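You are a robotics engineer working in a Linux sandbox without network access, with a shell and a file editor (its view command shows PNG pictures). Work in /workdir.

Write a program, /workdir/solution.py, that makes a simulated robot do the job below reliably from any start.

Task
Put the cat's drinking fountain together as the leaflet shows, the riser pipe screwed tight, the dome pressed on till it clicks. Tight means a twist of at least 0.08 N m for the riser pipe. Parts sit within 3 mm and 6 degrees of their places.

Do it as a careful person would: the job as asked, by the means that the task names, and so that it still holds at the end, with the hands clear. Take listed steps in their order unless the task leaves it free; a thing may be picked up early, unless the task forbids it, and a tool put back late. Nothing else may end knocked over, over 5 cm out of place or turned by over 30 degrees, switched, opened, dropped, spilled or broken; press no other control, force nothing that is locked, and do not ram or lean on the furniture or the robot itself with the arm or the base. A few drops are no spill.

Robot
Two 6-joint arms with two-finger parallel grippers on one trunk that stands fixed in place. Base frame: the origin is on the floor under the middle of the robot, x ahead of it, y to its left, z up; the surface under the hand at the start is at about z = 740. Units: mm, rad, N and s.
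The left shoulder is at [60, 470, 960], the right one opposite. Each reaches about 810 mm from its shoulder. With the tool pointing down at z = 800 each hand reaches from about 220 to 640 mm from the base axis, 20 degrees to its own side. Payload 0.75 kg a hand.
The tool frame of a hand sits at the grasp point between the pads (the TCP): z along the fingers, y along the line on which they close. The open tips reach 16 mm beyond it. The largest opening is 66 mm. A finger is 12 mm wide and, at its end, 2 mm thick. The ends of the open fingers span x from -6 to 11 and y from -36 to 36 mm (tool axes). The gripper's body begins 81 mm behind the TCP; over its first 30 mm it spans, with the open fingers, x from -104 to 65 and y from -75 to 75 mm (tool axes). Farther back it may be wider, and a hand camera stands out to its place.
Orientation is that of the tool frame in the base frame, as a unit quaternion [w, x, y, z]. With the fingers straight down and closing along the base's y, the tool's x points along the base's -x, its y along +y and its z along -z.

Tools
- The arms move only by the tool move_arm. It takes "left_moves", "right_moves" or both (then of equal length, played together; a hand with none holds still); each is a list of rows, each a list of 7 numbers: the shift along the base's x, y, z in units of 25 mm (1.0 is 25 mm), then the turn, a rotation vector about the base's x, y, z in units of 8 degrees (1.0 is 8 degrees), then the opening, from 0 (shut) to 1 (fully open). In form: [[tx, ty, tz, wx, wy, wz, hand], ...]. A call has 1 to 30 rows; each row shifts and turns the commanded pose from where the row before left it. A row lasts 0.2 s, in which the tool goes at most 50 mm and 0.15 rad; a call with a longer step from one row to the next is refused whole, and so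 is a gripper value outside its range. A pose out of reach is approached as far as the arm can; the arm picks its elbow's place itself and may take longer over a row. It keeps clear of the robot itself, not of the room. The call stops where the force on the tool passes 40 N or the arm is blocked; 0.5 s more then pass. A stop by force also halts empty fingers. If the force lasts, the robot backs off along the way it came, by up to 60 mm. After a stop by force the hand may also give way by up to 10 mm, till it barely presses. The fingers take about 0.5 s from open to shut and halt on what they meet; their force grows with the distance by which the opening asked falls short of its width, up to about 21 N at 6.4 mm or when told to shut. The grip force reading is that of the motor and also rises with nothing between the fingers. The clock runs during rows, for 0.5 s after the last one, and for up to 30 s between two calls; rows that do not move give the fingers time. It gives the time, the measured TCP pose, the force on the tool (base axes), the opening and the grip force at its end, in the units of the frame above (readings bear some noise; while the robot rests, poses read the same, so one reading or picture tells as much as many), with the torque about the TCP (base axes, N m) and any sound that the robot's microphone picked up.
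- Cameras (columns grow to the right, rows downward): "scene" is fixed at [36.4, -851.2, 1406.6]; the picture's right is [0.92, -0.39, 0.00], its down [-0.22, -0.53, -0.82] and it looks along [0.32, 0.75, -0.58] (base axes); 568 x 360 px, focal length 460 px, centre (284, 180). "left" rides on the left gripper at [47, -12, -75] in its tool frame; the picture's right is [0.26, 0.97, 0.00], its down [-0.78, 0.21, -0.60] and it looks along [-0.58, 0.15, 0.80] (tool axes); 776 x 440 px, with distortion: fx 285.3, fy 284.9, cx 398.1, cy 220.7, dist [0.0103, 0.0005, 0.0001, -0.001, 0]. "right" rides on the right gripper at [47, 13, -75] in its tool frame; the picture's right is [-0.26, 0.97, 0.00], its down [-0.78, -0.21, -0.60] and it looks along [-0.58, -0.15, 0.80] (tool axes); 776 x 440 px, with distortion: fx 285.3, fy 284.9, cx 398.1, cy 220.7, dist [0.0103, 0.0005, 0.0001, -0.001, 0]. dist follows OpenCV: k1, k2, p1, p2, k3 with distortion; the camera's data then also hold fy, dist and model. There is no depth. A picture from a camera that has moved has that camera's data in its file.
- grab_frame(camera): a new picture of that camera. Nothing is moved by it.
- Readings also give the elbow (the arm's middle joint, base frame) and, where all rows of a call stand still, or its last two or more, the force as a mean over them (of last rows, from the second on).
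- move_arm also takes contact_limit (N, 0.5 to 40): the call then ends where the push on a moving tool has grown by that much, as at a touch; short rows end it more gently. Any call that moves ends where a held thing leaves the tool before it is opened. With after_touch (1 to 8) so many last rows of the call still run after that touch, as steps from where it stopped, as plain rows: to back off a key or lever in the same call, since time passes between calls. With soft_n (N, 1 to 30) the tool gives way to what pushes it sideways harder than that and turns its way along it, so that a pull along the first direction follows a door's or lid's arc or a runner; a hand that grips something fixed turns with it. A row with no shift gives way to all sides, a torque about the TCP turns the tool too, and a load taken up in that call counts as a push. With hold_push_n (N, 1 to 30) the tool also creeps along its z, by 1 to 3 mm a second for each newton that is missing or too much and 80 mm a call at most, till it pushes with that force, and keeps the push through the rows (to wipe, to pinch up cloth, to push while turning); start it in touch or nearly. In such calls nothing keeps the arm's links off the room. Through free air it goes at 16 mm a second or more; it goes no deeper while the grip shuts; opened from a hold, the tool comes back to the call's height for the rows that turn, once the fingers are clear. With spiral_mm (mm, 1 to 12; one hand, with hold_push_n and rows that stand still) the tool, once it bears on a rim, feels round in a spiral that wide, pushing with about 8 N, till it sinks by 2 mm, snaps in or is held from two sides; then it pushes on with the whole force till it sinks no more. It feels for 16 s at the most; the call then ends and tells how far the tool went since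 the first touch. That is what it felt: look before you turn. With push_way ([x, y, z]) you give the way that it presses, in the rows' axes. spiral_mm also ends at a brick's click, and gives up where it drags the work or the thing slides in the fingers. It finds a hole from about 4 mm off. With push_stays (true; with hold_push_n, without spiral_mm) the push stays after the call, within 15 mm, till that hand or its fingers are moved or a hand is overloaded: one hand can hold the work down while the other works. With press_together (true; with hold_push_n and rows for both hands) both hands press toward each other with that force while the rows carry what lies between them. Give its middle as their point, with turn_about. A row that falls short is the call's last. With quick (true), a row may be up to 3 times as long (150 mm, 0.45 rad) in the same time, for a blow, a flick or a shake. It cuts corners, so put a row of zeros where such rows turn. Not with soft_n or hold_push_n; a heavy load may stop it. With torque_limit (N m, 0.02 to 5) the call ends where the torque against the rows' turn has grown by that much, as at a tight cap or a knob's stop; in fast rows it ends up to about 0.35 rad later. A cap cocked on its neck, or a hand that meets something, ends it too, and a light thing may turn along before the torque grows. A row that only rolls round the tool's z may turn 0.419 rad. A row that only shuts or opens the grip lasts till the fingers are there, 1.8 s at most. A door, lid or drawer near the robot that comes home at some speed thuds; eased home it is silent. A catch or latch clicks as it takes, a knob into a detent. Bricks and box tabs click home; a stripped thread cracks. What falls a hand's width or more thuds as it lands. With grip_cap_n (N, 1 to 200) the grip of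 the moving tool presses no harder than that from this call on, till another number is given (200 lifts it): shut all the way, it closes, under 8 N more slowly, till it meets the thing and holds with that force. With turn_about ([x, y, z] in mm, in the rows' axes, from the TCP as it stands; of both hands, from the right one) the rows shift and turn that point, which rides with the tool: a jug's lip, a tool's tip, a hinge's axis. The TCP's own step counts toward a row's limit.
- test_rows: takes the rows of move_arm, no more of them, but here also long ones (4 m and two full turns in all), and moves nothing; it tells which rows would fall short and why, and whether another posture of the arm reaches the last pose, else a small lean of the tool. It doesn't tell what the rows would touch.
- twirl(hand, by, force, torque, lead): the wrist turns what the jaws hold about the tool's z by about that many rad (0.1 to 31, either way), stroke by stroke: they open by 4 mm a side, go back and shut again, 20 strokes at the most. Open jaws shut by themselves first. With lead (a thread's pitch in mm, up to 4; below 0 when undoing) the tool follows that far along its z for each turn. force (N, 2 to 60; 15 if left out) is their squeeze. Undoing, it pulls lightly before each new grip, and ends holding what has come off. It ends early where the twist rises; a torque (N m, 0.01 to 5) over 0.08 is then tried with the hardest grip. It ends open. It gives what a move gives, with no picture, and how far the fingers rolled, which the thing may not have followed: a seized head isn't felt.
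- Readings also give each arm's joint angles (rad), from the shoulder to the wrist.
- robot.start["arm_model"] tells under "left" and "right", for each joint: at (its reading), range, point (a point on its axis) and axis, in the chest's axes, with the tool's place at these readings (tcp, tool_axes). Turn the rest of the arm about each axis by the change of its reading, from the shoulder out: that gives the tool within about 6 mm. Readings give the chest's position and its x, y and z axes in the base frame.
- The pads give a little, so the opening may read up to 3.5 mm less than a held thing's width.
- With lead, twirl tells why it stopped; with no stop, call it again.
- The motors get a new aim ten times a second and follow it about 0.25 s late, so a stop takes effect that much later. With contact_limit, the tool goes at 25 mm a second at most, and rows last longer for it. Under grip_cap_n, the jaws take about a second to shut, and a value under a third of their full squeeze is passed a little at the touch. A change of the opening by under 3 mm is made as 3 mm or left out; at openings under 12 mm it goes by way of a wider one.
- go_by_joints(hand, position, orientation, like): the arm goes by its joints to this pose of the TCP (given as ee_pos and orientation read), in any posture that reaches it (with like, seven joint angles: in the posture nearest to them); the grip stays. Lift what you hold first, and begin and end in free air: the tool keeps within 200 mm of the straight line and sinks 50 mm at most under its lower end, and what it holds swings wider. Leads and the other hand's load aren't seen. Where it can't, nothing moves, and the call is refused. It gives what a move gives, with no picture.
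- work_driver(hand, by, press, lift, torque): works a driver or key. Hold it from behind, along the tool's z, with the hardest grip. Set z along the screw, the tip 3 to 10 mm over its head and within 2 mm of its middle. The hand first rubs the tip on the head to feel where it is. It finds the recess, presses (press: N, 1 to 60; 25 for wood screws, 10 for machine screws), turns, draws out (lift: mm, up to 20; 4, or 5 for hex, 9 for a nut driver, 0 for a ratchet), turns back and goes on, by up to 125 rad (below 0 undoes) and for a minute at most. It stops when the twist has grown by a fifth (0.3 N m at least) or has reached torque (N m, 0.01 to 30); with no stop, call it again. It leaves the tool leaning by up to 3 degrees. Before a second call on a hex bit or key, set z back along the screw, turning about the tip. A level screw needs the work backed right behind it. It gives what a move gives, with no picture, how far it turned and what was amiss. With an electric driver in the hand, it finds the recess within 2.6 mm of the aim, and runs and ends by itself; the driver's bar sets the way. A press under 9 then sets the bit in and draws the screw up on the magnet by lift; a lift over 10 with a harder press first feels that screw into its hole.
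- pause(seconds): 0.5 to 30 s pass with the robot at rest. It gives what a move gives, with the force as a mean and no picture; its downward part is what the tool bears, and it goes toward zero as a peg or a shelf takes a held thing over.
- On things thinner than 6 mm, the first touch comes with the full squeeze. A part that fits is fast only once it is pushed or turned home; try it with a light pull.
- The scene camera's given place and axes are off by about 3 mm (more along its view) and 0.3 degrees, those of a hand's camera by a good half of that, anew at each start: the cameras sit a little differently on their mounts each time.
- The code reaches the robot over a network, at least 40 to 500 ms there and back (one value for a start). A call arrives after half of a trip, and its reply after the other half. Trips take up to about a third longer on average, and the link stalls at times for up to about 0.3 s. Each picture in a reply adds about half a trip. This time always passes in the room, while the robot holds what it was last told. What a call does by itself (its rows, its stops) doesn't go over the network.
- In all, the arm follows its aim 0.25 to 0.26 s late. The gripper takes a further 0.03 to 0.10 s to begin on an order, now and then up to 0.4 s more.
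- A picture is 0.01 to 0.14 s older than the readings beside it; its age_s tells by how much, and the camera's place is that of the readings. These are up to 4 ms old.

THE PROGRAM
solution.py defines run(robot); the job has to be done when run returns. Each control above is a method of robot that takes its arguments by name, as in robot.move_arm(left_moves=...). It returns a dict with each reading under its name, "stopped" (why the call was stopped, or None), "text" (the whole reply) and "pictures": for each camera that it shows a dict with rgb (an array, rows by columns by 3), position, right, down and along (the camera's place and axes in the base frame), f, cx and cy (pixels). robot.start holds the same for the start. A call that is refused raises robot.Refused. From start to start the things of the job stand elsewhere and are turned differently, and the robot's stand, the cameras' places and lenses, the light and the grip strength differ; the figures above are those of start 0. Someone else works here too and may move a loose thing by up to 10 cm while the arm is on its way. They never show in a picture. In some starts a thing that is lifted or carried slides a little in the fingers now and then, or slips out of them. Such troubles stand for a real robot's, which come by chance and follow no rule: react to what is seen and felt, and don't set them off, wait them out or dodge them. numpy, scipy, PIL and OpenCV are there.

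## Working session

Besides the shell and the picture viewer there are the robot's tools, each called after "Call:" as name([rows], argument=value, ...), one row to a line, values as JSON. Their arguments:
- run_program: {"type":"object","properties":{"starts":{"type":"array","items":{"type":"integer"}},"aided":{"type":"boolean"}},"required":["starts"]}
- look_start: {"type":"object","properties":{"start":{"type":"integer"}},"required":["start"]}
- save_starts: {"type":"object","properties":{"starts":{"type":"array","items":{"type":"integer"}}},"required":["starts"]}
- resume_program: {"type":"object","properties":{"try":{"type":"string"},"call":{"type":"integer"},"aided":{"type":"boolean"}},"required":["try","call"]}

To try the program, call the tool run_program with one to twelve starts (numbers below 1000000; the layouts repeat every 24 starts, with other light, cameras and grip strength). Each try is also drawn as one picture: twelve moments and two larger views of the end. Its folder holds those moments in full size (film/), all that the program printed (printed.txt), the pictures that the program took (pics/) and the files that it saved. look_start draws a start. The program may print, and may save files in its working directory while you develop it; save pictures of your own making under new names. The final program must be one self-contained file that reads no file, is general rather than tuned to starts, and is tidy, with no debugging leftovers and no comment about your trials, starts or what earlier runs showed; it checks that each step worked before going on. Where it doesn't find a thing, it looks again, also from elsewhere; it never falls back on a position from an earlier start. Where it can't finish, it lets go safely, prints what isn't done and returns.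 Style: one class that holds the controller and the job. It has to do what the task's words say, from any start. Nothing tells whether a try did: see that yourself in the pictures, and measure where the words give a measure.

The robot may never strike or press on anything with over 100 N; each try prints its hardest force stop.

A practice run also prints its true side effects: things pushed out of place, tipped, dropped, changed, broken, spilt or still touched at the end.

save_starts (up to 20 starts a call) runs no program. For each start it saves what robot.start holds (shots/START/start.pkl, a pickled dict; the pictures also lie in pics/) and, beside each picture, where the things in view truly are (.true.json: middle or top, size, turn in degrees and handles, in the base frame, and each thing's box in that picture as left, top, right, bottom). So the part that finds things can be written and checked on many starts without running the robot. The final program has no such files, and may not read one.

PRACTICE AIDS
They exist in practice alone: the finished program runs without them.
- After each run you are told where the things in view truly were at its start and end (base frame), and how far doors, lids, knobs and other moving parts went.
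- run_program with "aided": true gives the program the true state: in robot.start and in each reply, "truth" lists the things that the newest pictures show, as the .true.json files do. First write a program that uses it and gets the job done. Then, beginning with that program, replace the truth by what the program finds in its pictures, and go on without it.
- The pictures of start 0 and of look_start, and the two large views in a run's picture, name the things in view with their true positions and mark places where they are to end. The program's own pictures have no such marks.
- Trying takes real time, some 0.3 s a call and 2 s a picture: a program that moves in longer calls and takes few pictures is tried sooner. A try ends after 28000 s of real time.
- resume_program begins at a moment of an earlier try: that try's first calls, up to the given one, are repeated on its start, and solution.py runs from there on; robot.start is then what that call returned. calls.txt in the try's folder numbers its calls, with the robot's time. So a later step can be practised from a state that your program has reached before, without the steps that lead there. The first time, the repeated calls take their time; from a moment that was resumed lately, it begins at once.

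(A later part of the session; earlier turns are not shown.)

```bash
cd /workdir && cat src/p_job.py src/q_parts.py src/z_run.py
```

```text
    # ----------------------------------------------------------------------------------------- finding

    def survey(self, wanted, thorough=False):
        """Looks over the table, from more and more places, till the wanted things are found."""
        first = [(300, 270, 1000, .26, -.25, FULL_OPENING), (370, 270, 1000, .26, 0, 0), (490, 270, 990, .26, 0, 0),
                 (380, 90, 980, .6, -.15, FULL_OPENING)]
        more = [(240, 270, 1000, .26, 0, 0), (530, 270, 1000, .26, .17, 0), (330, 430, 980, 0, -.25, FULL_OPENING),
                (450, 400, 930, 0, -.1, FULL_OPENING), (430, 180, 930, .4, -.1, FULL_OPENING), (260, 60, 960, 1, -.2, FULL_OPENING)]
        for places in (first, more):
            for hand in HANDS:
                arm = self.arms[hand]
                for x, y, z, yaw, lean, opening in places:
                    if all(self.known(name) or name in TRAYS for name in wanted) and not (thorough and places is first):
                        return True
                    arm.opening = opening
                    self.travel(hand, within_reach(hand, pointing_down((x, y * SIDE[hand], z), -yaw * SIDE[hand], lean)))
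                    view = self.take_view(hand)
                    if opening and not arm.calibrated:
                        arm.calibrated = self.calibrate_camera(view)
                    self.observe(view)
                    for name in wanted:
                        if not self.known(name):
                            self.detect(view, name)
        return all(self.known(name) or name in TRAYS for name in wanted)

    def approach(self, name, plan):
        """Brings a hand over a loose part as plan(name) says, and follows the part if it has been moved."""
        for _ in range(5):
            if not self.known(name) and not self.survey([name]):
                raise RuntimeError(f"I can't find the {name}")
            way = plan(name)
            hand, expected = way.hand, self.where(name)
            self.arms[hand].opening = FULL_OPENING
            self.travel(hand, raised(expected @ way.grip, 45))
            self.loosen(name, [1, 1, 0, 0, 0, .01])
            if self.sight(hand, name):
                change = difference(self.where(name), expected)
                if np.linalg.norm(change[:2]) < 12 and (abs(change[5]) < .15 or self.things[name].shape.is_round):
                    return way
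            else:
                self.travel(hand, within_reach(hand, pose((0, 0, 170)) @ expected @ way.grip))
                view = self.take_view(hand)
                self.forget(name)
                self.observe(view)
                self.detect(view, name)
        raise RuntimeError(f"I can't get a good look at the {name}")

    def take_hold(self, name, way, width, force):
        """Goes down onto a part and shuts the fingers; tells whether it is between them."""
        hand = way.hand
        self.arms[hand].opening = way.opening
        self.move(hand, raised(self.where(name) @ way.grip, 14), step=15)
        self.loosen(name, [.5, .5, 0, 0, 0, .005])
        if not self.sight(hand, name):
            return False
        for _ in range(3):
            goal = self.where(name) @ way.grip
            if not self.move(hand, goal, step=6):
                return False
            if np.abs(difference(self.tool(hand), goal)[:3]).max() < 1.3:
                break
        self.grip(hand, 0, force)
        return -5 < self.arms[hand].gap - width < 2

    def let_go(self, hand, opening, height=45):
        self.grip(hand, opening)
        self.move(hand, within_reach(hand, raised(self.tool(hand), height), 592), step=12)

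    # ------------------------------------------------------------------------------------------- basin

    def basin_clearance(self, T):
        """How far the basin at T would be from the trays, the loose parts and the robot's base."""
        rim = transform(T, BASIN_RIM)
        gaps = [distance_to(thing.shape, self.where(name), rim) - (0 if name in TRAYS else 10)
                for name, thing in self.things.items()
                if self.known(name) and name != 'basin' and self.where(name)[2, 3] < TABLE + 3]
        return min(gaps + [rim[:, 0].min() - BASE_FRONT])

    def strain(self, T):
        """By how much the arms would be overstretched, or cramped by their base, in fitting the parts to a basin at T."""
        reaches = [np.linalg.norm(T[:3, 3] + (0, 0, 370) - shoulder(hand)) for hand in HANDS]
        filters = [hand for hand in HANDS if SIDE[hand] * self.where('deck')[1, 3] > 0]
        reaches += [min(np.linalg.norm(transform(T, (x, y, 280)) - shoulder(hand)) for y in (90, -90) for hand in filters)
                    for x in (55, -55)]
        return max(max(reaches) - 575, 290 + 15 * abs(T[0, 0]) - T[0, 3])

    def plan_drag(self, name):
        """A spot for the basin, a free way there, and the hold on its wall that gets it farthest along that way."""
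        start = self.where(name)
        spots = [upright(x, y, TABLE, yaw_of(start) + turn)
                 for x, y, turn in product(range(295, 350, 10), range(-50, 61, 10), np.arange(-4, 5) * .2)]
        spots = [(max(self.strain(T), -20) + 15 * abs(difference(T, start)[5]), T) for T in spots]
        spots = [(cost + 1.5 * max(0, 18 - self.basin_clearance(T)), T) for cost, T in sorted(spots, key=lambda s: s[0])[:250]]
        routes = []
        for cost, spot in sorted(spots, key=lambda s: s[0])[:6]:
            for share, aside in product((.6, .9), (0, 20, -20, 40, -40)):
                via = nudged(start, share * difference(spot, start) + [0, aside, 0, 0, 0, 0])
                path = between(start, via, 20) + between(via, spot, 20)
                routes.append((cost + .1 * abs(aside) + 2 * max(0, 12 - min(map(self.basin_clearance, path[1:]))), path))
        path, holds = min(routes, key=lambda r: r[0])[1], []
        pull = path[-1][:2, 3] - start[:2, 3]
        pull /= np.linalg.norm(pull) + 1e-9
        for hand, wall, along, sense, lean in product(HANDS, range(4), (0, 20, -20, 40, -40), (0, np.pi), np.arange(0, .7, .1)):
            grip = upright(0, 0, 0, wall * np.pi / 2) @ pointing_down((along, 98.7 if wall % 2 else 73.7, 54), sense, lean) @ pose(-PAD)
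            if self.reaches(hand, start @ grip, .05) and self.reaches(hand, raised(start @ grip, 45), .02):
                way = list(takewhile(lambda T: self.reaches(hand, T @ grip, .03), path))
                lever = (start @ grip)[:2, 3] - start[:2, 3]
                if way:
                    cost = (abs(lever[0] * pull[1] - lever[1] * pull[0]) + 15 * (lever @ pull < 0) + 60 * lean
                            + .5 * np.linalg.norm(way[-1][:2, 3] - path[-1][:2, 3]) + 40 * (len(way) < min(3, len(path))))
                    holds.append((cost, Record(hand=hand, grip=grip, opening=36, path=way)))
        if not holds:
            raise RuntimeError("I can't reach the basin")
        return min(holds, key=lambda h: h[0])[1]

    def drag(self, way):
        """Slides the held basin along a way, pulling as hard as its friction takes."""
        hand, path = way.hand, way.path
        held = inverse(self.where('basin')) @ self.tool(hand)
        for pull in (6., 8.):
            poses = [self.tool(hand)] + [T @ held for T in path]
            poses = poses[:1] + [T for A, B in zip(poses, poses[1:]) for T in between(A, B, 10)]
            steps = np.diff([T[:3, 3] for T in poses], axis=0) * [1, 1, 0]
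            pushes = pull * steps / (np.linalg.norm(steps, axis=1)[:, None] + 1e-9)
            if not self.drive(hand, [self.joints_for(hand, T) for T in poses[1:]], free=False, push=pushes):
                break
            path = path[-1:]
            if np.linalg.norm(difference(self.tool(hand), poses[-1])[:2]) < 7:
                break
        T = self.tool(hand) @ inverse(held)
        self.attach('basin', None, upright(*T[:2, 3], TABLE, yaw_of(T)), [10, 10, .1, .002, .002, .15])

    def draw_basin_near(self):
        """Slides the basin to where both hands can work in it from above."""
        for tolerance in (0, 5, 8, 12, 15, 15):
            if self.strain(self.where('basin')) < tolerance:
                return
            way = self.approach('basin', self.plan_drag)
            hand = way.hand
            if self.take_hold('basin', way, 2.5, 200):
                self.drag(way)
            self.let_go(hand, 30)
            self.arms[hand].opening = FULL_OPENING
            self.travel(hand, within_reach(hand, pointing_down((*self.where('basin')[:2, 3], 900), -SIDE[hand], -.2)))
            if not self.sight(hand, 'basin'):
                self.forget('basin')
                if not self.survey(['basin']):
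                    break
        raise RuntimeError("I can't draw the basin near")

    # ------------------------------------------------------------------------------------------- parts

    def plan_grip(self, name):
        """The easiest hand, hold and seat for a part that leave the fingers room at both ends."""
        thing = self.things[name]
        task, start, base = thing.task, self.where(name), self.where(thing.task.on)
        taken = [self.things[other].seat[:3, 3] for other in self.done if self.things[other].task is task]
        seats = [upright(*place, turn) for place in task.seats if not any(np.allclose(place, other) for other in taken)
                 for turn in (ROUND[::2] if thing.shape.is_round else (0, np.pi))]
        ways = []
        for hand, yaw, lean in product(HANDS, task.yaws, task.leans):
            grip = upright(0, 0, thing.higher, yaw) @ pointing_down(task.hold, 0, lean) @ pose(-task.pad)
            if self.reaches(hand, start @ grip, .03) and self.reaches(hand, raised(start @ grip, 25), .01):
                q = self.joints_for(hand, start @ grip)
                for seat in seats:
                    if all(self.reaches(hand, raised(base @ seat @ grip, h), .03) for h in (0, task.gates[0].height + 20)):
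                        r = self.joints_for(hand, base @ seat @ grip)
                        cost = 60 * lean + 3 * (abs(q[5]) + abs(r[5])) + 10 * (abs(q[3]) + abs(r[3])) + 10 / q[2] + 10 / r[2]
                        ways.append(Record(cost=cost, hand=hand, grip=grip, seat=seat))
        best = None
        for way in sorted(ways, key=lambda way: way.cost):
            if best and way.cost > best.cost:
                break
            room = self.room(start @ way.grip, task.width + 8, [name])
            way.opening = task.width + np.clip(2 * room, 8, 16)
            way.cost += 8 * max(0, 5 - min(room, self.room(base @ way.seat @ way.grip, task.width + 6, [name])))
            if not best or way.cost < best.cost:
                best = way
        if not best:
            raise RuntimeError(f"I can't reach the {name}")
        return best

    def look_ahead(self, name):
        """Sights the pipe from where the hand will be with a part that hides it."""
        way = self.plan_grip(name)
        self.things[name].seat, self.arms[way.hand].opening = way.seat, FULL_OPENING
        self.travel(way.hand, self.seat(name, self.things[name].task.gates[0].height + 10) @ way.grip)
        if not self.sight(way.hand, 'pipe'):
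            raise RuntimeError("I can't see the pipe")

    def pick(self, name):
        """Takes a part up and sees how it lies in the fingers; gives the hand, or None if that failed."""
        thing = self.things[name]
        if name in TRAYS.values():
            self.look_ahead(name)
        way = self.approach(name, self.plan_grip)
        hand, thing.seat = way.hand, way.seat
        if not self.take_hold(name, way, thing.task.width, thing.task.force):
            if self.arms[hand].gap > thing.task.width:
                thing.higher = 2.5 - thing.higher
            self.let_go(hand, way.opening)
            return None
        held = inverse(self.tool(hand)) @ self.where(name)
        held[1, 3] = 0
        if name == 'pipe' and not self.known('socket'):
            self.attach('socket', None, self.where(name), np.zeros(6))
        thing.home = self.where(name) if thing.parent is None else thing.home
        self.attach(name, hand, self.tool(hand) @ held, [1, 1, 1, .015, .015, .015])
        self.move(hand, within_reach(hand, raised(self.tool(hand), 25), 592), step=8, free=False)
        self.move(hand, within_reach(hand, raised(self.tool(hand), 30)), step=15)
        self.sight(hand, name)
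        return hand

    def seat(self, name, height=0.):
        """Where a part belongs, or so far above it; what goes over the pipe follows the pipe."""
        thing = self.things[name]
        T = raised(self.where(thing.task.on) @ thing.seat, height)
        if thing.shape.bore:
            pipe = self.where('pipe')
            T[:2, 3] = transform(pipe, (0, 0, min(T[2, 3] - pipe[2, 3], 95)))[:2]
        return T

    def offset_from_seat(self, name):
        T = self.where(name)
        height = T[2, 3] - self.seat(name)[2, 3]
        return difference(T, self.seat(name, height)) + [0, 0, height, 0, 0, 0]

    def holding(self, name, height, aside=(0, 0)):
        """The tool's pose that has a held part so far above its seat."""
        return pose((*aside, 0)) @ self.seat(name, height) @ inverse(self.things[name].offset)

    def line_up(self, hand, name, height):
        """Holds a part over its seat, by sight."""
        for _ in range(4):
            self.move(hand, self.holding(name, height), step=6)
            self.loosen(name, [.2, .2, .2, .003, .003, .003])
            self.sight(hand, name)
            miss = self.offset_from_seat(name)
            if np.linalg.norm(miss[:2]) < 1.5 and np.linalg.norm(miss[3:]) < .015:
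                break

    def tipped(self, name, gate, side, height, inset=0., share=1.):
        """The tool's pose that has a held part's corner on that side lowest, so far above its place and inward of it."""
        corner = np.r_[side * gate.corner, 0]
        turn = share * np.r_[(side * gate.tilt)[::-1] * [-1, 1], 0]
        T = self.seat(name, height) @ pose(corner - inset * np.r_[side, 0], rot(turn)) @ pose(-corner)
        return T @ inverse(self.things[name].offset)

    def tuck(self, hand, name, gate, attempt):
        """Dips one corner of a held part into a close fit, slides it up to the side and rights it."""
        def ease(side):
            T = self.tipped(name, gate, side, gate.height, gate.inset)
            return (min(self.room(T, self.arms[hand].gap, [name]), 3) + 10 * self.reaches(hand, T, .03)
                    + self.joints_for(hand, T)[2] + .03 * (seat[:2, 3] @ seat[:2, :2] @ side))

        seat = self.things[name].seat
        side = sorted(map(np.array, product((1, -1), repeat=2)), key=ease)[-1 - attempt % 2]
        push = 1.4 * np.sign(gate.inset) * self.seat(name)[:3, :2] @ side
        low = gate.height - gate.dip
        self.move(hand, self.tipped(name, gate, side, gate.height + 6, gate.inset), step=8)
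        self.watch(hand, name)
        self.move(hand, self.tipped(name, gate, side, low, gate.inset), step=3, free=False)
        self.move(hand, self.tipped(name, gate, side, low), step=2, free=False, push=push)
        self.move(hand, self.tipped(name, gate, side, low - .5, 0, 0), step=5, free=False, push=push)

    def watch(self, hand, name):
        """Sees how a held part lies now, and where the basin stands."""
        self.loosen(name, [.4, .4, .4, .01, .01, .01])
        self.loosen('basin', [.3, .3, 0, 0, 0, .003])
        return self.sight(hand, name)

    def lower_past(self, hand, name, gate):
        """Gets a held part past a height at which it may catch."""
        for attempt in range(5):
            if gate.inset:
                self.tuck(hand, name, gate, attempt)
            else:
                self.line_up(hand, name, gate.height + 5)
            self.move(hand, self.holding(name, max(gate.height - 8, -3)), step=3, free=False)
            self.watch(hand, name)
            if self.offset_from_seat(name)[2] < gate.height - 2.5:
                return True
            self.move(hand, raised(self.tool(hand), 6), step=3, free=False)
        return False

    def put(self, hand, name):
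        """Carries a held part over and lowers it onto its seat."""
        gates = self.things[name].task.gates
        self.travel(hand, self.holding(name, gates[0].height + 20))
        self.watch(hand, name)
        if not all(self.lower_past(hand, name, gate) for gate in gates):
            return False
        if name != 'pipe':
            self.move(hand, self.holding(name, -3), step=4, free=False)
        return True

    def twist(self, hand, grip, rolls):
        """Rolls the hand on to these angles from a pose; gives the mean of the twist read at each."""
        readings = []
        for roll in rolls:
            self.move(hand, raised(grip, -roll * PITCH / 6.28) @ pose(rotation=rot_z(roll)), step=20, free=False)
            readings.append(-self.tool(hand)[:3, 2] @ self.reply[hand + '_wrist_torque'])
        return np.mean(readings)

    def screw(self, hand, name):
        """Turns the pipe home, stroke by stroke, in a grip that slips before the thread would strip."""
        self.attach(name, 'pump', self.where(name), [1, 1, 1, .02, .02, .02])
        steps, friction, force = .1 * np.arange(1, 6), [], 16
        for _ in range(8):
            self.grip(hand, 26)
            for _ in range(2):
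                grip = pointing_down(transform(self.where(name), self.things[name].task.hold)) @ pose((0, 0, -PAD[2]))
                grip = grip @ pose(rotation=rot_z(-2.4 - self.joints_for(hand, grip)[5]))
                self.move(hand, grip @ pose(rotation=rot_z(-.4)))
                self.loosen(name, [.3, .3, 1, .01, .01, 0])
                if not self.sight(hand, name):
                    return False
                if np.linalg.norm(transform(self.where(name), (0, 0, 82)) - self.tool(hand)[:3, 3]) < 3:
                    break
            friction.append(self.twist(hand, grip, steps[::2] - .5))
            self.grip(hand, 0, force)
            for roll in np.arange(1, 5) * 1.15:
                if self.twist(hand, grip, [roll]) > np.mean(friction) + .07:
                    twist = self.twist(hand, grip, roll + steps) - np.mean(friction)
                    if twist > TIGHT + .025:
                        return True
                    if twist > TIGHT - .01:
                        force += 3
                        break
        return False

    def press(self, hand, name):
        """Presses on the dome with the shut fingertips, harder and harder, till it clicks."""
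        yaw = yaw_of(self.tool(hand)) + np.pi
        touch = pointing_down(transform(self.where(name), (0, 0, 22)), yaw) @ pose((-PAD[0], 0, -TIP))
        self.arms[hand].opening = 0
        self.move(hand, raised(touch, 15), step=8)
        self.move(hand, raised(touch, 4), step=4)
        self.move(hand, touch, step=3, free=False)
        for force in (10, 16, 21, 26, 30, 30):
            if not self.clicked:
                self.take_readings(self.robot.move_arm(**{hand + '_moves': [[0] * 7] * 8}, hold_push_n=force))
        self.move(hand, raised(touch, 50), step=8)

    def release(self, hand, name):
        thing = self.things[name]
        self.attach(name, thing.task.on, self.where(name), [1, 1, 1, .02, .02, .02])
        self.loosen('basin', [.5, .5, 0, 0, 0, .004])
        self.let_go(hand, min(thing.task.width + 7, FULL_OPENING))

    def put_back(self, hand, name):
        """Stands a held part where it was taken from."""
        thing = self.things[name]
        self.travel(hand, raised(thing.home @ inverse(thing.offset), 20))
        self.watch(hand, name)
        self.move(hand, raised(thing.home @ inverse(thing.offset), -2), step=4, free=False)
        self.attach(name, None, thing.home, [2, 2, .3, .002, .002, .03])
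        self.let_go(hand, min(thing.task.width + 12, FULL_OPENING))

    def seated(self, hand, name):
        """Whether a part that was let go is seen in its place."""
        self.arms[hand].opening = FULL_OPENING
        for rise in (25, 40):
            self.move(hand, within_reach(hand, raised(self.tool(hand), rise)))
            if self.sight(hand, name):
                miss = self.offset_from_seat(name)
                return np.linalg.norm(miss[:2]) < 2.5 and abs(miss[2]) < 3 + 2 * (name == 'dome') and np.linalg.norm(miss[3:]) < .06
        return False

    def fit_in(self, name):
        """One go at a part, from where it lies to its place; tells whether it is fitted."""
        hand = self.held_by('left') and 'left' or self.held_by('right') and 'right' or self.pick(name)
        if not hand:
            return False
        self.clicked = False
        if not self.put(hand, name):
            self.put_back(hand, name)
            return False
        tight = name != 'pipe' or self.screw(hand, name)
        self.release(hand, name)
        if not self.seated(hand, name):
            return False
        if name == 'dome' and not self.clicked:
            self.press(hand, name)
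            return self.seated(hand, name) and self.clicked
        return tight

    def install(self, name):
        for _ in range(4):
            try:
                if self.fit_in(name):
                    return
            except InterruptedError as setback:
                print(setback)
                self.forget(name)
        raise RuntimeError(f"I can't fit the {name}")


    def work(self):
        if not self.done:
            if not self.known('basin'):
                self.survey(('basin', 'deck', 'dish', *TRAYS) + PARTS[3:], thorough=True)
            self.draw_basin_near()
            self.done.append('basin')
        for name in ORDER[len(self.done):]:
            self.install(name)
            self.done.append(name)

    def clear_hands(self):
        """Sets down what is still held and lifts the open hands away from the work."""
        for hand in HANDS:
            try:
                if self.held_by(hand):
                    self.put_back(hand, self.held_by(hand))
                self.grip(hand, FULL_OPENING)
                self.park(hand)
            except (InterruptedError, self.robot.Refused) as trouble:
                print(trouble)

    def run(self):
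        try:
            self.work()
        except (RuntimeError, self.robot.Refused) as trouble:
            print(trouble)
        self.clear_hands()
        undone = [name for name in ORDER if name not in self.done]
        print('Not done: ' + ', '.join(undone) if undone else 'The fountain is put together.')


def run(robot):
    Fountain(robot).run()
```

```bash
cd /workdir && cat dev.py build.py rep.sh off.py ev.py t12.py; cat summ.txt | head -60
```

```text
# ------------------------------------------------------------------------------------ development only
import pickle, time, traceback, os
np.set_printoptions(precision=1, suppress=True, linewidth=200)
NAMES={'fountain basin':'basin','water pump':'pump','foam block':'foam','filter deck':'deck','carbon filter':'filter','drinking dish':'dish','spacer':'spacer','cascade saucer':'saucer','riser pipe':'pipe','bubbler dome':'dome'}
def tw(t): return np.r_[t[:3], np.degrees(t[3:])]
def overlay(f, view, sc=1):
    im=cv2.resize(view.rgb.astype(np.uint8),None,fx=sc,fy=sc,interpolation=cv2.INTER_CUBIC); view.pose=f.camera(view.hand)
    for n in f.things:
        if not f.known(n): continue
        s,T=f.things[n].shape,f.where(n)
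        P,_,m,w,_=find_edges(view,s,T,f.screens([n]),2.5); uv=project(view,transform(inverse(view.pose)@T,P))
        for u,mm,ww in zip(uv,m,w): cv2.circle(im,tuple(np.round(((u+.5)*sc-.5)*8).astype(int)),7,(0,255,0) if ww>.2 and np.linalg.norm(u-mm)<1.2 else (255,0,0),-1,cv2.LINE_AA,3)
    return im
class Tap:
    def __init__(s, robot, n=0): s.r=robot; s.start=robot.start; s.n=n; s.log=[]; s.Refused=robot.Refused; s.truth=None; s.before=None
    def __getattr__(s, name):
        def call(**k):
            if s.before: s.before()
            r=getattr(s.r,name)(**k); s.n+=1
            e=dict(r); e['pictures']={c:{a:b for a,b in p.items() if a!='rgb'} for c,p in r.get('pictures',{}).items()}
            s.log.append((s.n,name,k,e))
            if name=='grab_frame' and 'truth' in r: s.truth=r['truth']
            extra=[l for l in r.get('text','').split('\n') if l and not l.startswith(('stops so far','left_','right_','left joints','right joints','chest','clock','truth'))]
            if name!='grab_frame' and (extra or r.get('stopped')): print(f'   [{s.n}] {name}',r.get('stopped'),extra)
            return r
        return call
class Dev(Fountain):
    pending=None; last=None; quiet=False
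    def flush(s):
        if s.pending:
            n,v=s.pending; s.pending=None; os.makedirs('ov',exist_ok=True); im=overlay(s,v)
            cv2.putText(im,str(n),(5,430),0,.7,(255,255,0),2); cv2.imwrite(f'ov/{n:03d}.jpg',im[...,::-1],[1,92])
    def take_view(s,hand,picture=None):
        v=super().take_view(hand,picture); s.pending=s.robot.n,v; os.makedirs('st',exist_ok=True); s.dump(f'st/{s.robot.n:03d}.pkl'); return v
    def dump(s,fn):
        d={k:v for k,v in s.__dict__.items() if k not in('robot','pending','last','reply','quiet')}
        d['things']={n:Record(**{k:v for k,v in t.__dict__.items() if k not in('shape','task')}) for n,t in s.things.items()}
        pickle.dump(d,open(fn,'wb'))
    def match(s,*a,**k): s.last=super().match(*a,**k); return s.last
    def match_things(s,view,names,starts=None,shapes=None):
        r=super().match_things(view,names,starts,shapes); r.names=list(names)
        if VERBOSE and starts is None: print('        try',[(n,c.count,round(float(c.share),2)) for n,c in zip(names,r.scores)],round(r.surprise))
        elif VERBOSE and r.scores[0].share>.5: print('        cand',names,r.poses[0][:2,3],r.scores[0].count,round(float(r.scores[0].share),2),round(r.surprise),round(s.shown(view,names[0])[1],2))
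        return r
    def absorb(s,view,r):
        if not s.quiet: print(f'   [{s.robot.n}] {view.hand} saw',' '.join(f'{n}:{c.count}/{c.share:.2f}' for n,c in zip(getattr(r,'names',['f','f']),r.scores)),'S',round(r.surprise),'cam',tw(difference(r.camera,view.pose)))
        super().absorb(view,r)
    def sight(s,hand,name):
        ok=super().sight(hand,name)
        if not ok: print(f'   [{s.robot.n}] NOT SEEN',name)
        return ok
    def drive(s,hand,path,*a,**k):
        ok=super().drive(hand,path,*a,**k); arm=s.arms[hand]
        if not s.quiet: print(f'   [{s.robot.n}] {hand} at',s.tool(hand)[:3,3],'miss',tw(difference(forward(hand,arm.q),forward(hand,path[-1]))),'gap',arm.gap,'F',s.reply[hand+'_contact_force'],'t',s.reply['clock'],'' if ok else 'STOPPED'); return ok
    def grip(s,hand,opening,*a,**k):
        super().grip(hand,opening,*a,**k); print(f'   [{s.robot.n}] {hand} grip',opening,'gap',s.arms[hand].gap,s.reply[hand+'_grip_force'])
    def offset_from_seat(s,name):
        m=super().offset_from_seat(name)
        if not s.quiet: print(f'      {name} off seat',tw(m))
        return m
    def plan_grip(s,name):
        w=super().plan_grip(name); print('   plan',name,w.hand,'cost',round(w.cost),'lean',round(np.pi-tilt_of(w.grip),2),'seat',w.seat[:3,3],round(yaw_of(w.seat),2),'room',round(s.room(s.where(name)@w.grip,w.opening,[name]),1),round(s.room(s.where(s.things[name].task.on)@w.seat@w.grip,s.things[name].task.width+6,[name]),1)); return w
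    def tuck(s,hand,name,gate,attempt): print('    tuck',name,gate.height,attempt); return super().tuck(hand,name,gate,attempt)
    def press(s,hand,name): s.checkpoint('press'); return super().press(hand,name)
    def twist(s,*a):
        q=s.quiet; s.quiet=True; t=super().twist(*a); s.quiet=q; print(f'      [{s.robot.n}] twist',np.round(a[2][-1],2),round(t,3)); return t
    def compare(s):
        for n in ORDER[:len(s.done)+1][-3:]:
            ts=[t for t in s.robot.truth or [] if NAMES.get(t['name'])==n.split()[0]]
            if s.known(n) and ts:
                T=s.where(n); t=min(ts,key=lambda t:np.hypot(*(T[:2,3]-t['centre'][:2])))
                if np.hypot(*(T[:2,3]-t['centre'][:2]))<60: print('      truth',n,t['centre'],t['foot_top_z'],t['yaw'],t['tilt'],'err',T[:3,3]-[*t['centre'][:2],t['foot_top_z'][0]],round((np.degrees(yaw_of(T))-t['yaw']+90)%180-90,1))
    def checkpoint(s,tag):
        s.flush(); s.compare(); print(f'=== {tag} at call {s.robot.n}, t {s.reply["clock"]}')
        s.dump(f'state_{s.robot.n}.pkl')
    def draw_basin_near(s): s.checkpoint('basin'); super().draw_basin_near()
    def put(s,hand,name):
        s.checkpoint('put '+name)
        if STOP=='put '+name: raise SystemExit
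        if EXP: return experiment(s,hand,name)
        return super().put(hand,name)
    def install(s,name):
        s.checkpoint(name)
        if name==STOP: raise SystemExit
        super().install(name)
def run(robot):
    import sys; real=sys.stdout; sys.stdout=open('log.txt','w',buffering=1)
    if RESUME:
        f=Dev.__new__(Dev); f.__dict__.update(pickle.load(open(RESUME[0],'rb'))); f.robot=Tap(robot,RESUME[1]); f.reply=robot.start; f.clicked=False
        if f.known('pump') and f.things['pump'].parent and not f.done: f.done=['basin']
        for n,t in f.things.items(): t.shape=SHAPES[n.split()[0]]; t.task=TASKS.get(n.split()[0]); t.higher=getattr(t,'higher',0)
    else: f=Dev(Tap(robot))
    f.robot.before=f.flush
    try: f.run()
    except SystemExit: pass
    except Exception: traceback.print_exc(file=__import__('sys').stdout)
    f.checkpoint('end')
    for a in f.arms.values(): print(a.error*np.r_[[1000]*12,1,1,1,[1000]*3,1,1,1,[1000]*3],(a.lead*1000).T.ravel())
    st=dict(robot.start); st['pictures']={c:{a:b for a,b in p.items() if a!='rgb'} for c,p in st.get('pictures',{}).items()}
    pickle.dump((st,f.robot.log),open('log.pkl','wb'))
    sys.stdout=real; print('done up to',f.done[-1:])
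import glob,sys,argparse
a=argparse.ArgumentParser(); a.add_argument('-r',nargs=2); a.add_argument('-s'); a.add_argument('-e'); a.add_argument('-v',action='store_true'); a.add_argument('-f',action='store_true'); a=a.parse_args()
src=''.join(open(f).read() for f in sorted(glob.glob('/workdir/src/*.py')))
if not a.f:
    res=(sorted(glob.glob(f'/workdir/runs/{a.r[0]}*/state_{a.r[1]}.pkl'),key=len)[0],int(a.r[1])) if a.r else None
    src+=f'\nRESUME={res!r}; STOP={a.s!r}; VERBOSE={a.v}; EXP={a.e!r}\n'+open('/workdir/dev.py').read()+(open(a.e).read() if a.e else '')
compile(src,'s','exec'); open('/workdir/solution.py','w').write(src)
# rep.sh RUN : short report of a batch
for d in /workdir/runs/$1_start*; do echo "--- $(basename $d) $(grep -E '^=== ' $d/log.txt | grep -v -E 'press' | sed -E 's/=== (.*) at call ([0-9]+).*/\1:\2/; s/put [a-z]+( [12])?/+/' | tr '\n' ' ')"; grep -E "NOT SEEN|STOPPED|slipped|can't|move_arm|Traceback|Error|Not done|put together" $d/log.txt | grep -v "heard: snap'\]" | cut -c1-170; done
"""offline helpers"""
import pickle,json,time,sys,glob
src=''.join(open(f).read() for f in sorted(glob.glob('/workdir/src/*.py')))
exec(compile(src,'main','exec'))
np.set_printoptions(precision=1,suppress=True,linewidth=200)
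NAMES={'fountain basin':'basin','water pump':'pump','foam block':'foam','filter deck':'deck','carbon filter':'filter','drinking dish':'dish','spacer':'spacer','cascade saucer':'saucer','riser pipe':'pipe','bubbler dome':'dome','dish tray':'tray','filter tray':'tray'}
def draw(f,view,names=None,sc=1):
    im=cv2.resize(view.rgb.astype(np.uint8),None,fx=sc,fy=sc,interpolation=cv2.INTER_CUBIC); view.pose=f.camera(view.hand)
    items=[(f.things[n].shape,f.where(n),f.screens([n])) for n in names or f.things if f.known(n)]+[(s,T,[]) for s,T in f.fingers(view.hand)]
    for s,T,scr in items:
        P,n,m,w,_=find_edges(view,s,T,scr,2.5); uv=project(view,transform(inverse(view.pose)@T,P))
        for u,mm,ww in zip(uv,m,w): cv2.circle(im,tuple(np.round(((u+.5)*sc-.5)*8).astype(int)),7,(0,255,0) if ww>.2 and np.linalg.norm(u-mm)<1.2 else (255,0,0),-1,cv2.LINE_AA,3)
    return im
def mont(ims,out,cols=2):
    h,w=ims[0].shape[:2]; M=np.zeros((h*((len(ims)+cols-1)//cols),w*cols,3),np.uint8)
    for k,i in enumerate(ims): M[h*(k//cols):h*(k//cols)+i.shape[0],w*(k%cols):w*(k%cols)+i.shape[1]]=i
    cv2.imwrite(out,M[...,::-1])
def truth_of(s):
    th={}
    for c in ('scene','left','right'):
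        for t in json.load(open(f'/workdir/shots/{s}/pics/000_{c}.true.json'))['things']: th[t['name'],tuple(t['centre'])]=t
    return name_truth(th.values())
def name_truth(ts):
    out={}
    for t in ts:
        n=NAMES.get(t['name'])
        if n in('foam','filter','tray'): n+=' 2' if n+' 1' in out else ' 1'
        if n: out[n]=upright(*t['centre'][:2],t['foot_top_z'][0],np.radians(t['yaw']))
    return out

_logs={}
def load(run,call,state=None):
    """belief and view at a grab_frame call"""
    d=sorted(glob.glob(f'/workdir/runs/{run}*'),key=len)[0]
    if d not in _logs: _logs[d]=pickle.load(open(d+'/log.pkl','rb'))
    st,log=_logs[d]; grabs=[e for e in log if e[1]=='grab_frame']
    k=[e[0] for e in grabs].index(call); files=sorted([f for f in glob.glob(d+'/pics/*.png') if not f.split('/')[-1].startswith('000')],key=lambda f:int(f.split('/')[-1].split('_')[0]))
    hand=grabs[k][2]['camera']; pic=dict(grabs[k][3]['pictures'][hand]); fn=files[k-len(grabs)]; assert hand in fn
    pic['rgb']=cv2.imread(fn)[...,::-1]
    f=Fountain.__new__(Fountain); f.__dict__.update(pickle.load(open(d+(f'/state_{state}.pkl' if state else f'/st/{call:03d}.pkl'),'rb')))
    for n,t in f.things.items(): t.shape=SHAPES[n.split()[0]]; t.task=TASKS.get(n.split()[0])
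    if state: f.take_readings([e for e in log if e[0]<call and e[1]!='grab_frame'][-1][3])
    f.truth=grabs[k][3].get('truth')
    return f,f.take_view(hand,pic)
def tw(t): return np.r_[t[:3], np.degrees(t[3:])]
"""offline: shares of a thing in the pictures taken while it was the job at hand"""
from off import *
import re
def calls_of(run,name):
    d=sorted(glob.glob(f'/workdir/runs/{run}*'),key=len)[0]; txt=open(d+'/log.txt').read()
    marks=[(m.group(1),int(m.group(2))) for m in re.finditer(r'=== (.*) at call (\d+)',txt)]
    marks=[m for m in marks if not m[0].startswith(('put','press'))]; out=[]
    for (n,a),(_,b) in zip(marks,marks[1:]):
        if n.split()[0]==name.split()[0]: out+=[(n,c) for c in range(a+1,b+1) if glob.glob(d+f'/st/{c:03d}.pkl')]
    return out
def evaluate(runs,name,variants,only=None):
    for run in runs:
        for n,c in calls_of(run,only or name):
            n=name if only else n
            f,v=load(run,c)
            if not f.known(n) or f.shown(v,n)[0]<16: continue
            others=[m for m in PARTS if m!=n and f.known(m) and f.shown(v,m)[0]>=16 and f.faces(v,m) and f.match_things(v,[m]).scores[0].share>.7]
            ts=[T for m,T in name_truth(f.truth).items() if m.split()[0]==n.split()[0]]
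            row=[]
            for s in variants:
                f.things[n].shape=s; r=f.match_things(v,[n]+others); T=r.poses[0]
                e=min([T[:3,3]-t[:3,3] for t in ts],key=np.linalg.norm) if ts else np.zeros(3)
                row.append(f'{r.scores[0].share:.2f} S{r.surprise:3.0f} {e[0]:5.1f}{e[1]:5.1f}{e[2]:5.1f}')
            print(run,c,'held' if f.things[n].parent in HANDS else '    ',' | '.join(row))
from ev import *
CHANNELS['cyan']=(-.3,.65,.65)
def D(R=19.8,H=22,e=9.6): return turned((R, 0), *[(.3 + (R-.3) * np.cos(a), H-e + e * np.sin(a)) for a in np.linspace(0, np.pi / 2, 7)])
def S(*curves): s=Record(**vars(SHAPES['dome'])); s.curves=list(curves); return s
V=[SHAPES['dome'],S(curve(D(),'light',2,'hull',signed=False),curve(ring(2.35,22),'light',-6)),S(curve(D(),'cyan',2,'hull',signed=False),curve(ring(2.35,22),'light',-6)),
 S(curve(D(19.9,22.5),'light',2,'hull',signed=False),curve(ring(2.35,22.3),'light',-6)),S(curve(D(20,22.5,10),'light',1.5,'hull',signed=False),curve(ring(2.4,22.3),'light',-6))]
evaluate(['031_start3','031_start7','031_start22'],'dome',V)
--- 0 [344.4, 76.9, 1027.4] [400.6, -254.6, 1011.1] [  36.4 -851.2 1406.6] 460.0 [-0.0, 0.0, 960.2]
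    bubbler dome [445.0, -465.0, 755.0] [40.0, 40.0, 22.0] -90.0 0 [744.0, 766.0]
    carbon filter [273.0, 160.0, 747.0] [45.0, 90.0, 15.0] 143.0 0 [740.0, 755.0]
    carbon filter [452.0, 300.0, 751.0] [45.0, 90.0, 15.0] -93.0 0 [744.0, 759.0]
    cascade saucer [448.0, -301.0, 753.0] [84.0, 84.0, 18.0] -90.0 0 [744.0, 762.0]
    dish tray [535.0, -373.0, 749.0] [260.0, 300.0, 19.0] -90.0 0 [740.0, 759.0]
    drinking dish [600.0, -373.0, 757.0] [200.0, 150.0, 26.0] -90.0 0 [744.0, 770.0]
    filter deck [603.0, 207.0, 752.0] [189.0, 139.0, 17.0] -90.0 0 [744.0, 761.0]
    filter tray [535.0, 207.0, 745.0] [260.0, 300.0, 11.0] -90.0 0 [740.0, 751.0]
    foam block [417.0, 107.0, 759.0] [16.0, 34.0, 30.0] -84.0 0 [744.0, 774.0]
    foam block [426.0, 218.0, 759.0] [16.0, 34.0, 30.0] 63.0 0 [744.0, 774.0]
    fountain basin [585.0, -87.0, 771.0] [200.0, 150.0, 62.0] 80.0 0 [740.0, 802.0]
    riser pipe [423.0, -395.0, 791.0] [16.0, 16.0, 95.0] -90.0 0 [744.0, 839.0]
    spacer [325.0, -378.0, 751.0] [27.0, 26.0, 22.0] 77.0 0 [740.0, 762.0]
    water pump [485.0, 124.0, 764.0] [44.0, 36.0, 41.0] -82.0 0 [744.0, 785.0]
--- 1 [317.7, 157.2, 1056.9] [321.9, -145.7, 1003.8] [ 191.  -763.6 1434.8] 414.1 [-0.1, -0.2, 960.1]
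    bubbler dome [502.0, -429.0, 755.0] [40.0, 40.0, 22.0] -92.0 0 [744.0, 766.0]
    carbon filter [502.0, 273.0, 751.0] [45.0, 90.0, 15.0] -87.0 0 [744.0, 759.0]
    carbon filter [502.0, 350.0, 751.0] [45.0, 90.0, 15.0] -93.0 0 [744.0, 759.0]
    cascade saucer [511.0, -265.0, 753.0] [84.0, 84.0, 18.0] -92.0 0 [744.0, 762.0]
    dish tray [596.0, -340.0, 749.0] [260.0, 300.0, 19.0] -92.0 0 [740.0, 759.0]
    drinking dish [660.0, -343.0, 757.0] [200.0, 150.0, 26.0] -92.0 0 [744.0, 770.0]
    filter deck [653.0, 257.0, 752.0] [189.0, 139.0, 17.0] -90.0 0 [744.0, 761.0]
    filter tray [585.0, 257.0, 745.0] [260.0, 300.0, 11.0] -90.0 0 [740.0, 751.0]
    foam block [323.0, 194.0, 755.0] [16.0, 34.0, 30.0] -2.0 0 [740.0, 770.0]
    foam block [467.0, 157.0, 759.0] [16.0, 34.0, 30.0] -84.0 0 [744.0, 774.0]
    fountain basin [538.0, -28.0, 771.0] [200.0, 150.0, 62.0] -173.0 0 [740.0, 802.0]
    riser pipe [483.0, -358.0, 791.0] [16.0, 16.0, 95.0] -92.0 0 [744.0, 839.0]
    spacer [353.0, -323.0, 751.0] [27.0, 26.0, 22.0] 94.0 0 [740.0, 762.0]
    water pump [535.0, 174.0, 764.0] [44.0, 36.0, 41.0] -82.0 0 [744.0, 785.0]
--- 2 [371.2, 192.6, 1024.7] [280.0, -69.2, 1049.9] [ 277.5 -661.4 1525.6] 387.2 [0.1, -0.0, 960.1]
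    bubbler dome [495.0, -365.0, 755.0] [40.0, 40.0, 22.0] -90.0 0 [744.0, 766.0]
    carbon filter [502.0, 323.0, 751.0] [45.0, 90.0, 15.0] -87.0 0 [744.0, 759.0]
    carbon filter [502.0, 400.0, 751.0] [45.0, 90.0, 15.0] -93.0 0 [744.0, 759.0]
    cascade saucer [498.0, -201.0, 753.0] [84.0, 84.0, 18.0] -90.0 0 [744.0, 762.0]
    drinking dish [650.0, -273.0, 757.0] [200.0, 150.0, 26.0] -90.0 0 [744.0, 770.0]
    filter deck [653.0, 307.0, 752.0] [189.0, 139.0, 17.0] -90.0 0 [744.0, 761.0]
    filter tray [585.0, 307.0, 745.0] [260.0, 300.0, 11.0] -90.0 0 [740.0, 751.0]
    foam block [404.0, 260.0, 755.0] [16.0, 34.0, 30.0] -45.0 0 [740.0, 770.0]
    foam block [467.0, 207.0, 759.0] [16.0, 34.0, 30.0] -84.0 0 [744.0, 774.0]
    fountain basin [604.0, 37.0, 771.0] [200.0, 150.0, 62.0] 157.0 0 [740.0, 802.0]
    riser pipe [473.0, -295.0, 791.0] [16.0, 16.0, 95.0] -90.0 0 [744.0, 839.0]
    spacer [516.0, -294.0, 755.0] [27.0, 26.0, 22.0] 95.0 0 [744.0, 766.0]
    water pump [535.0, 224.0, 764.0] [44.0, 36.0, 41.0] -82.0 0 [744.0, 785.0]
--- 3 [275.8, 87.5, 1078.8] [330.6, -123.4, 1044.0] [ 146.8 -841.9 1405.3] 430.4 [0.0, 0.0, 959.9]
    bubbler dome [445.0, -465.0, 755.0] [40.0, 40.0, 22.0] -90.0 0 [744.0, 766.0]
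    carbon filter [445.0, 297.0, 751.0] [45.0, 90.0, 15.0] -88.0 0 [744.0, 759.0]
    carbon filter [452.0, 221.0, 751.0] [45.0, 90.0, 15.0] -82.0 0 [744.0, 759.0]
    cascade saucer [448.0, -301.0, 753.0] [84.0, 84.0, 18.0] -90.0 0 [744.0, 762.0]
    dish tray [535.0, -373.0, 749.0] [260.0, 300.0, 19.0] -90.0 0 [740.0, 759.0]
    drinking dish [600.0, -373.0, 757.0] [200.0, 150.0, 26.0] -90.0 0 [744.0, 770.0]
    filter deck [604.0, 219.0, 752.0] [189.0, 139.0, 17.0] -85.0 0 [744.0, 761.0]
    filter tray [536.0, 212.0, 745.0] [260.0, 300.0, 11.0] -85.0 0 [740.0, 751.0]
    foam block [423.0, 152.0, 759.0] [16.0, 34.0, 30.0] -91.0 0 [744.0, 774.0]
    foam block [427.0, 102.0, 759.0] [16.0, 34.0, 30.0] -79.0 0 [744.0, 774.0]
    fountain basin [580.0, -70.0, 771.0] [200.0, 150.0, 62.0] -76.0 0 [740.0, 802.0]
    riser pipe [423.0, -395.0, 791.0] [16.0, 16.0, 95.0] -90.0 0 [744.0, 839.0]
    spacer [483.0, -403.0, 755.0] [27.0, 26.0, 22.0] -90.0 0 [744.0, 766.0]
    water pump [494.0, 125.0, 764.0] [44.0, 36.0, 41.0] -77.0 0 [744.0, 785.0]
--- 4 [387.8, 154.5, 962.0] [302.5, -182.9, 1080.6] [ 235.8 -764.7 1563.5] 446.2 [0.1, -0.2, 960.1]
```

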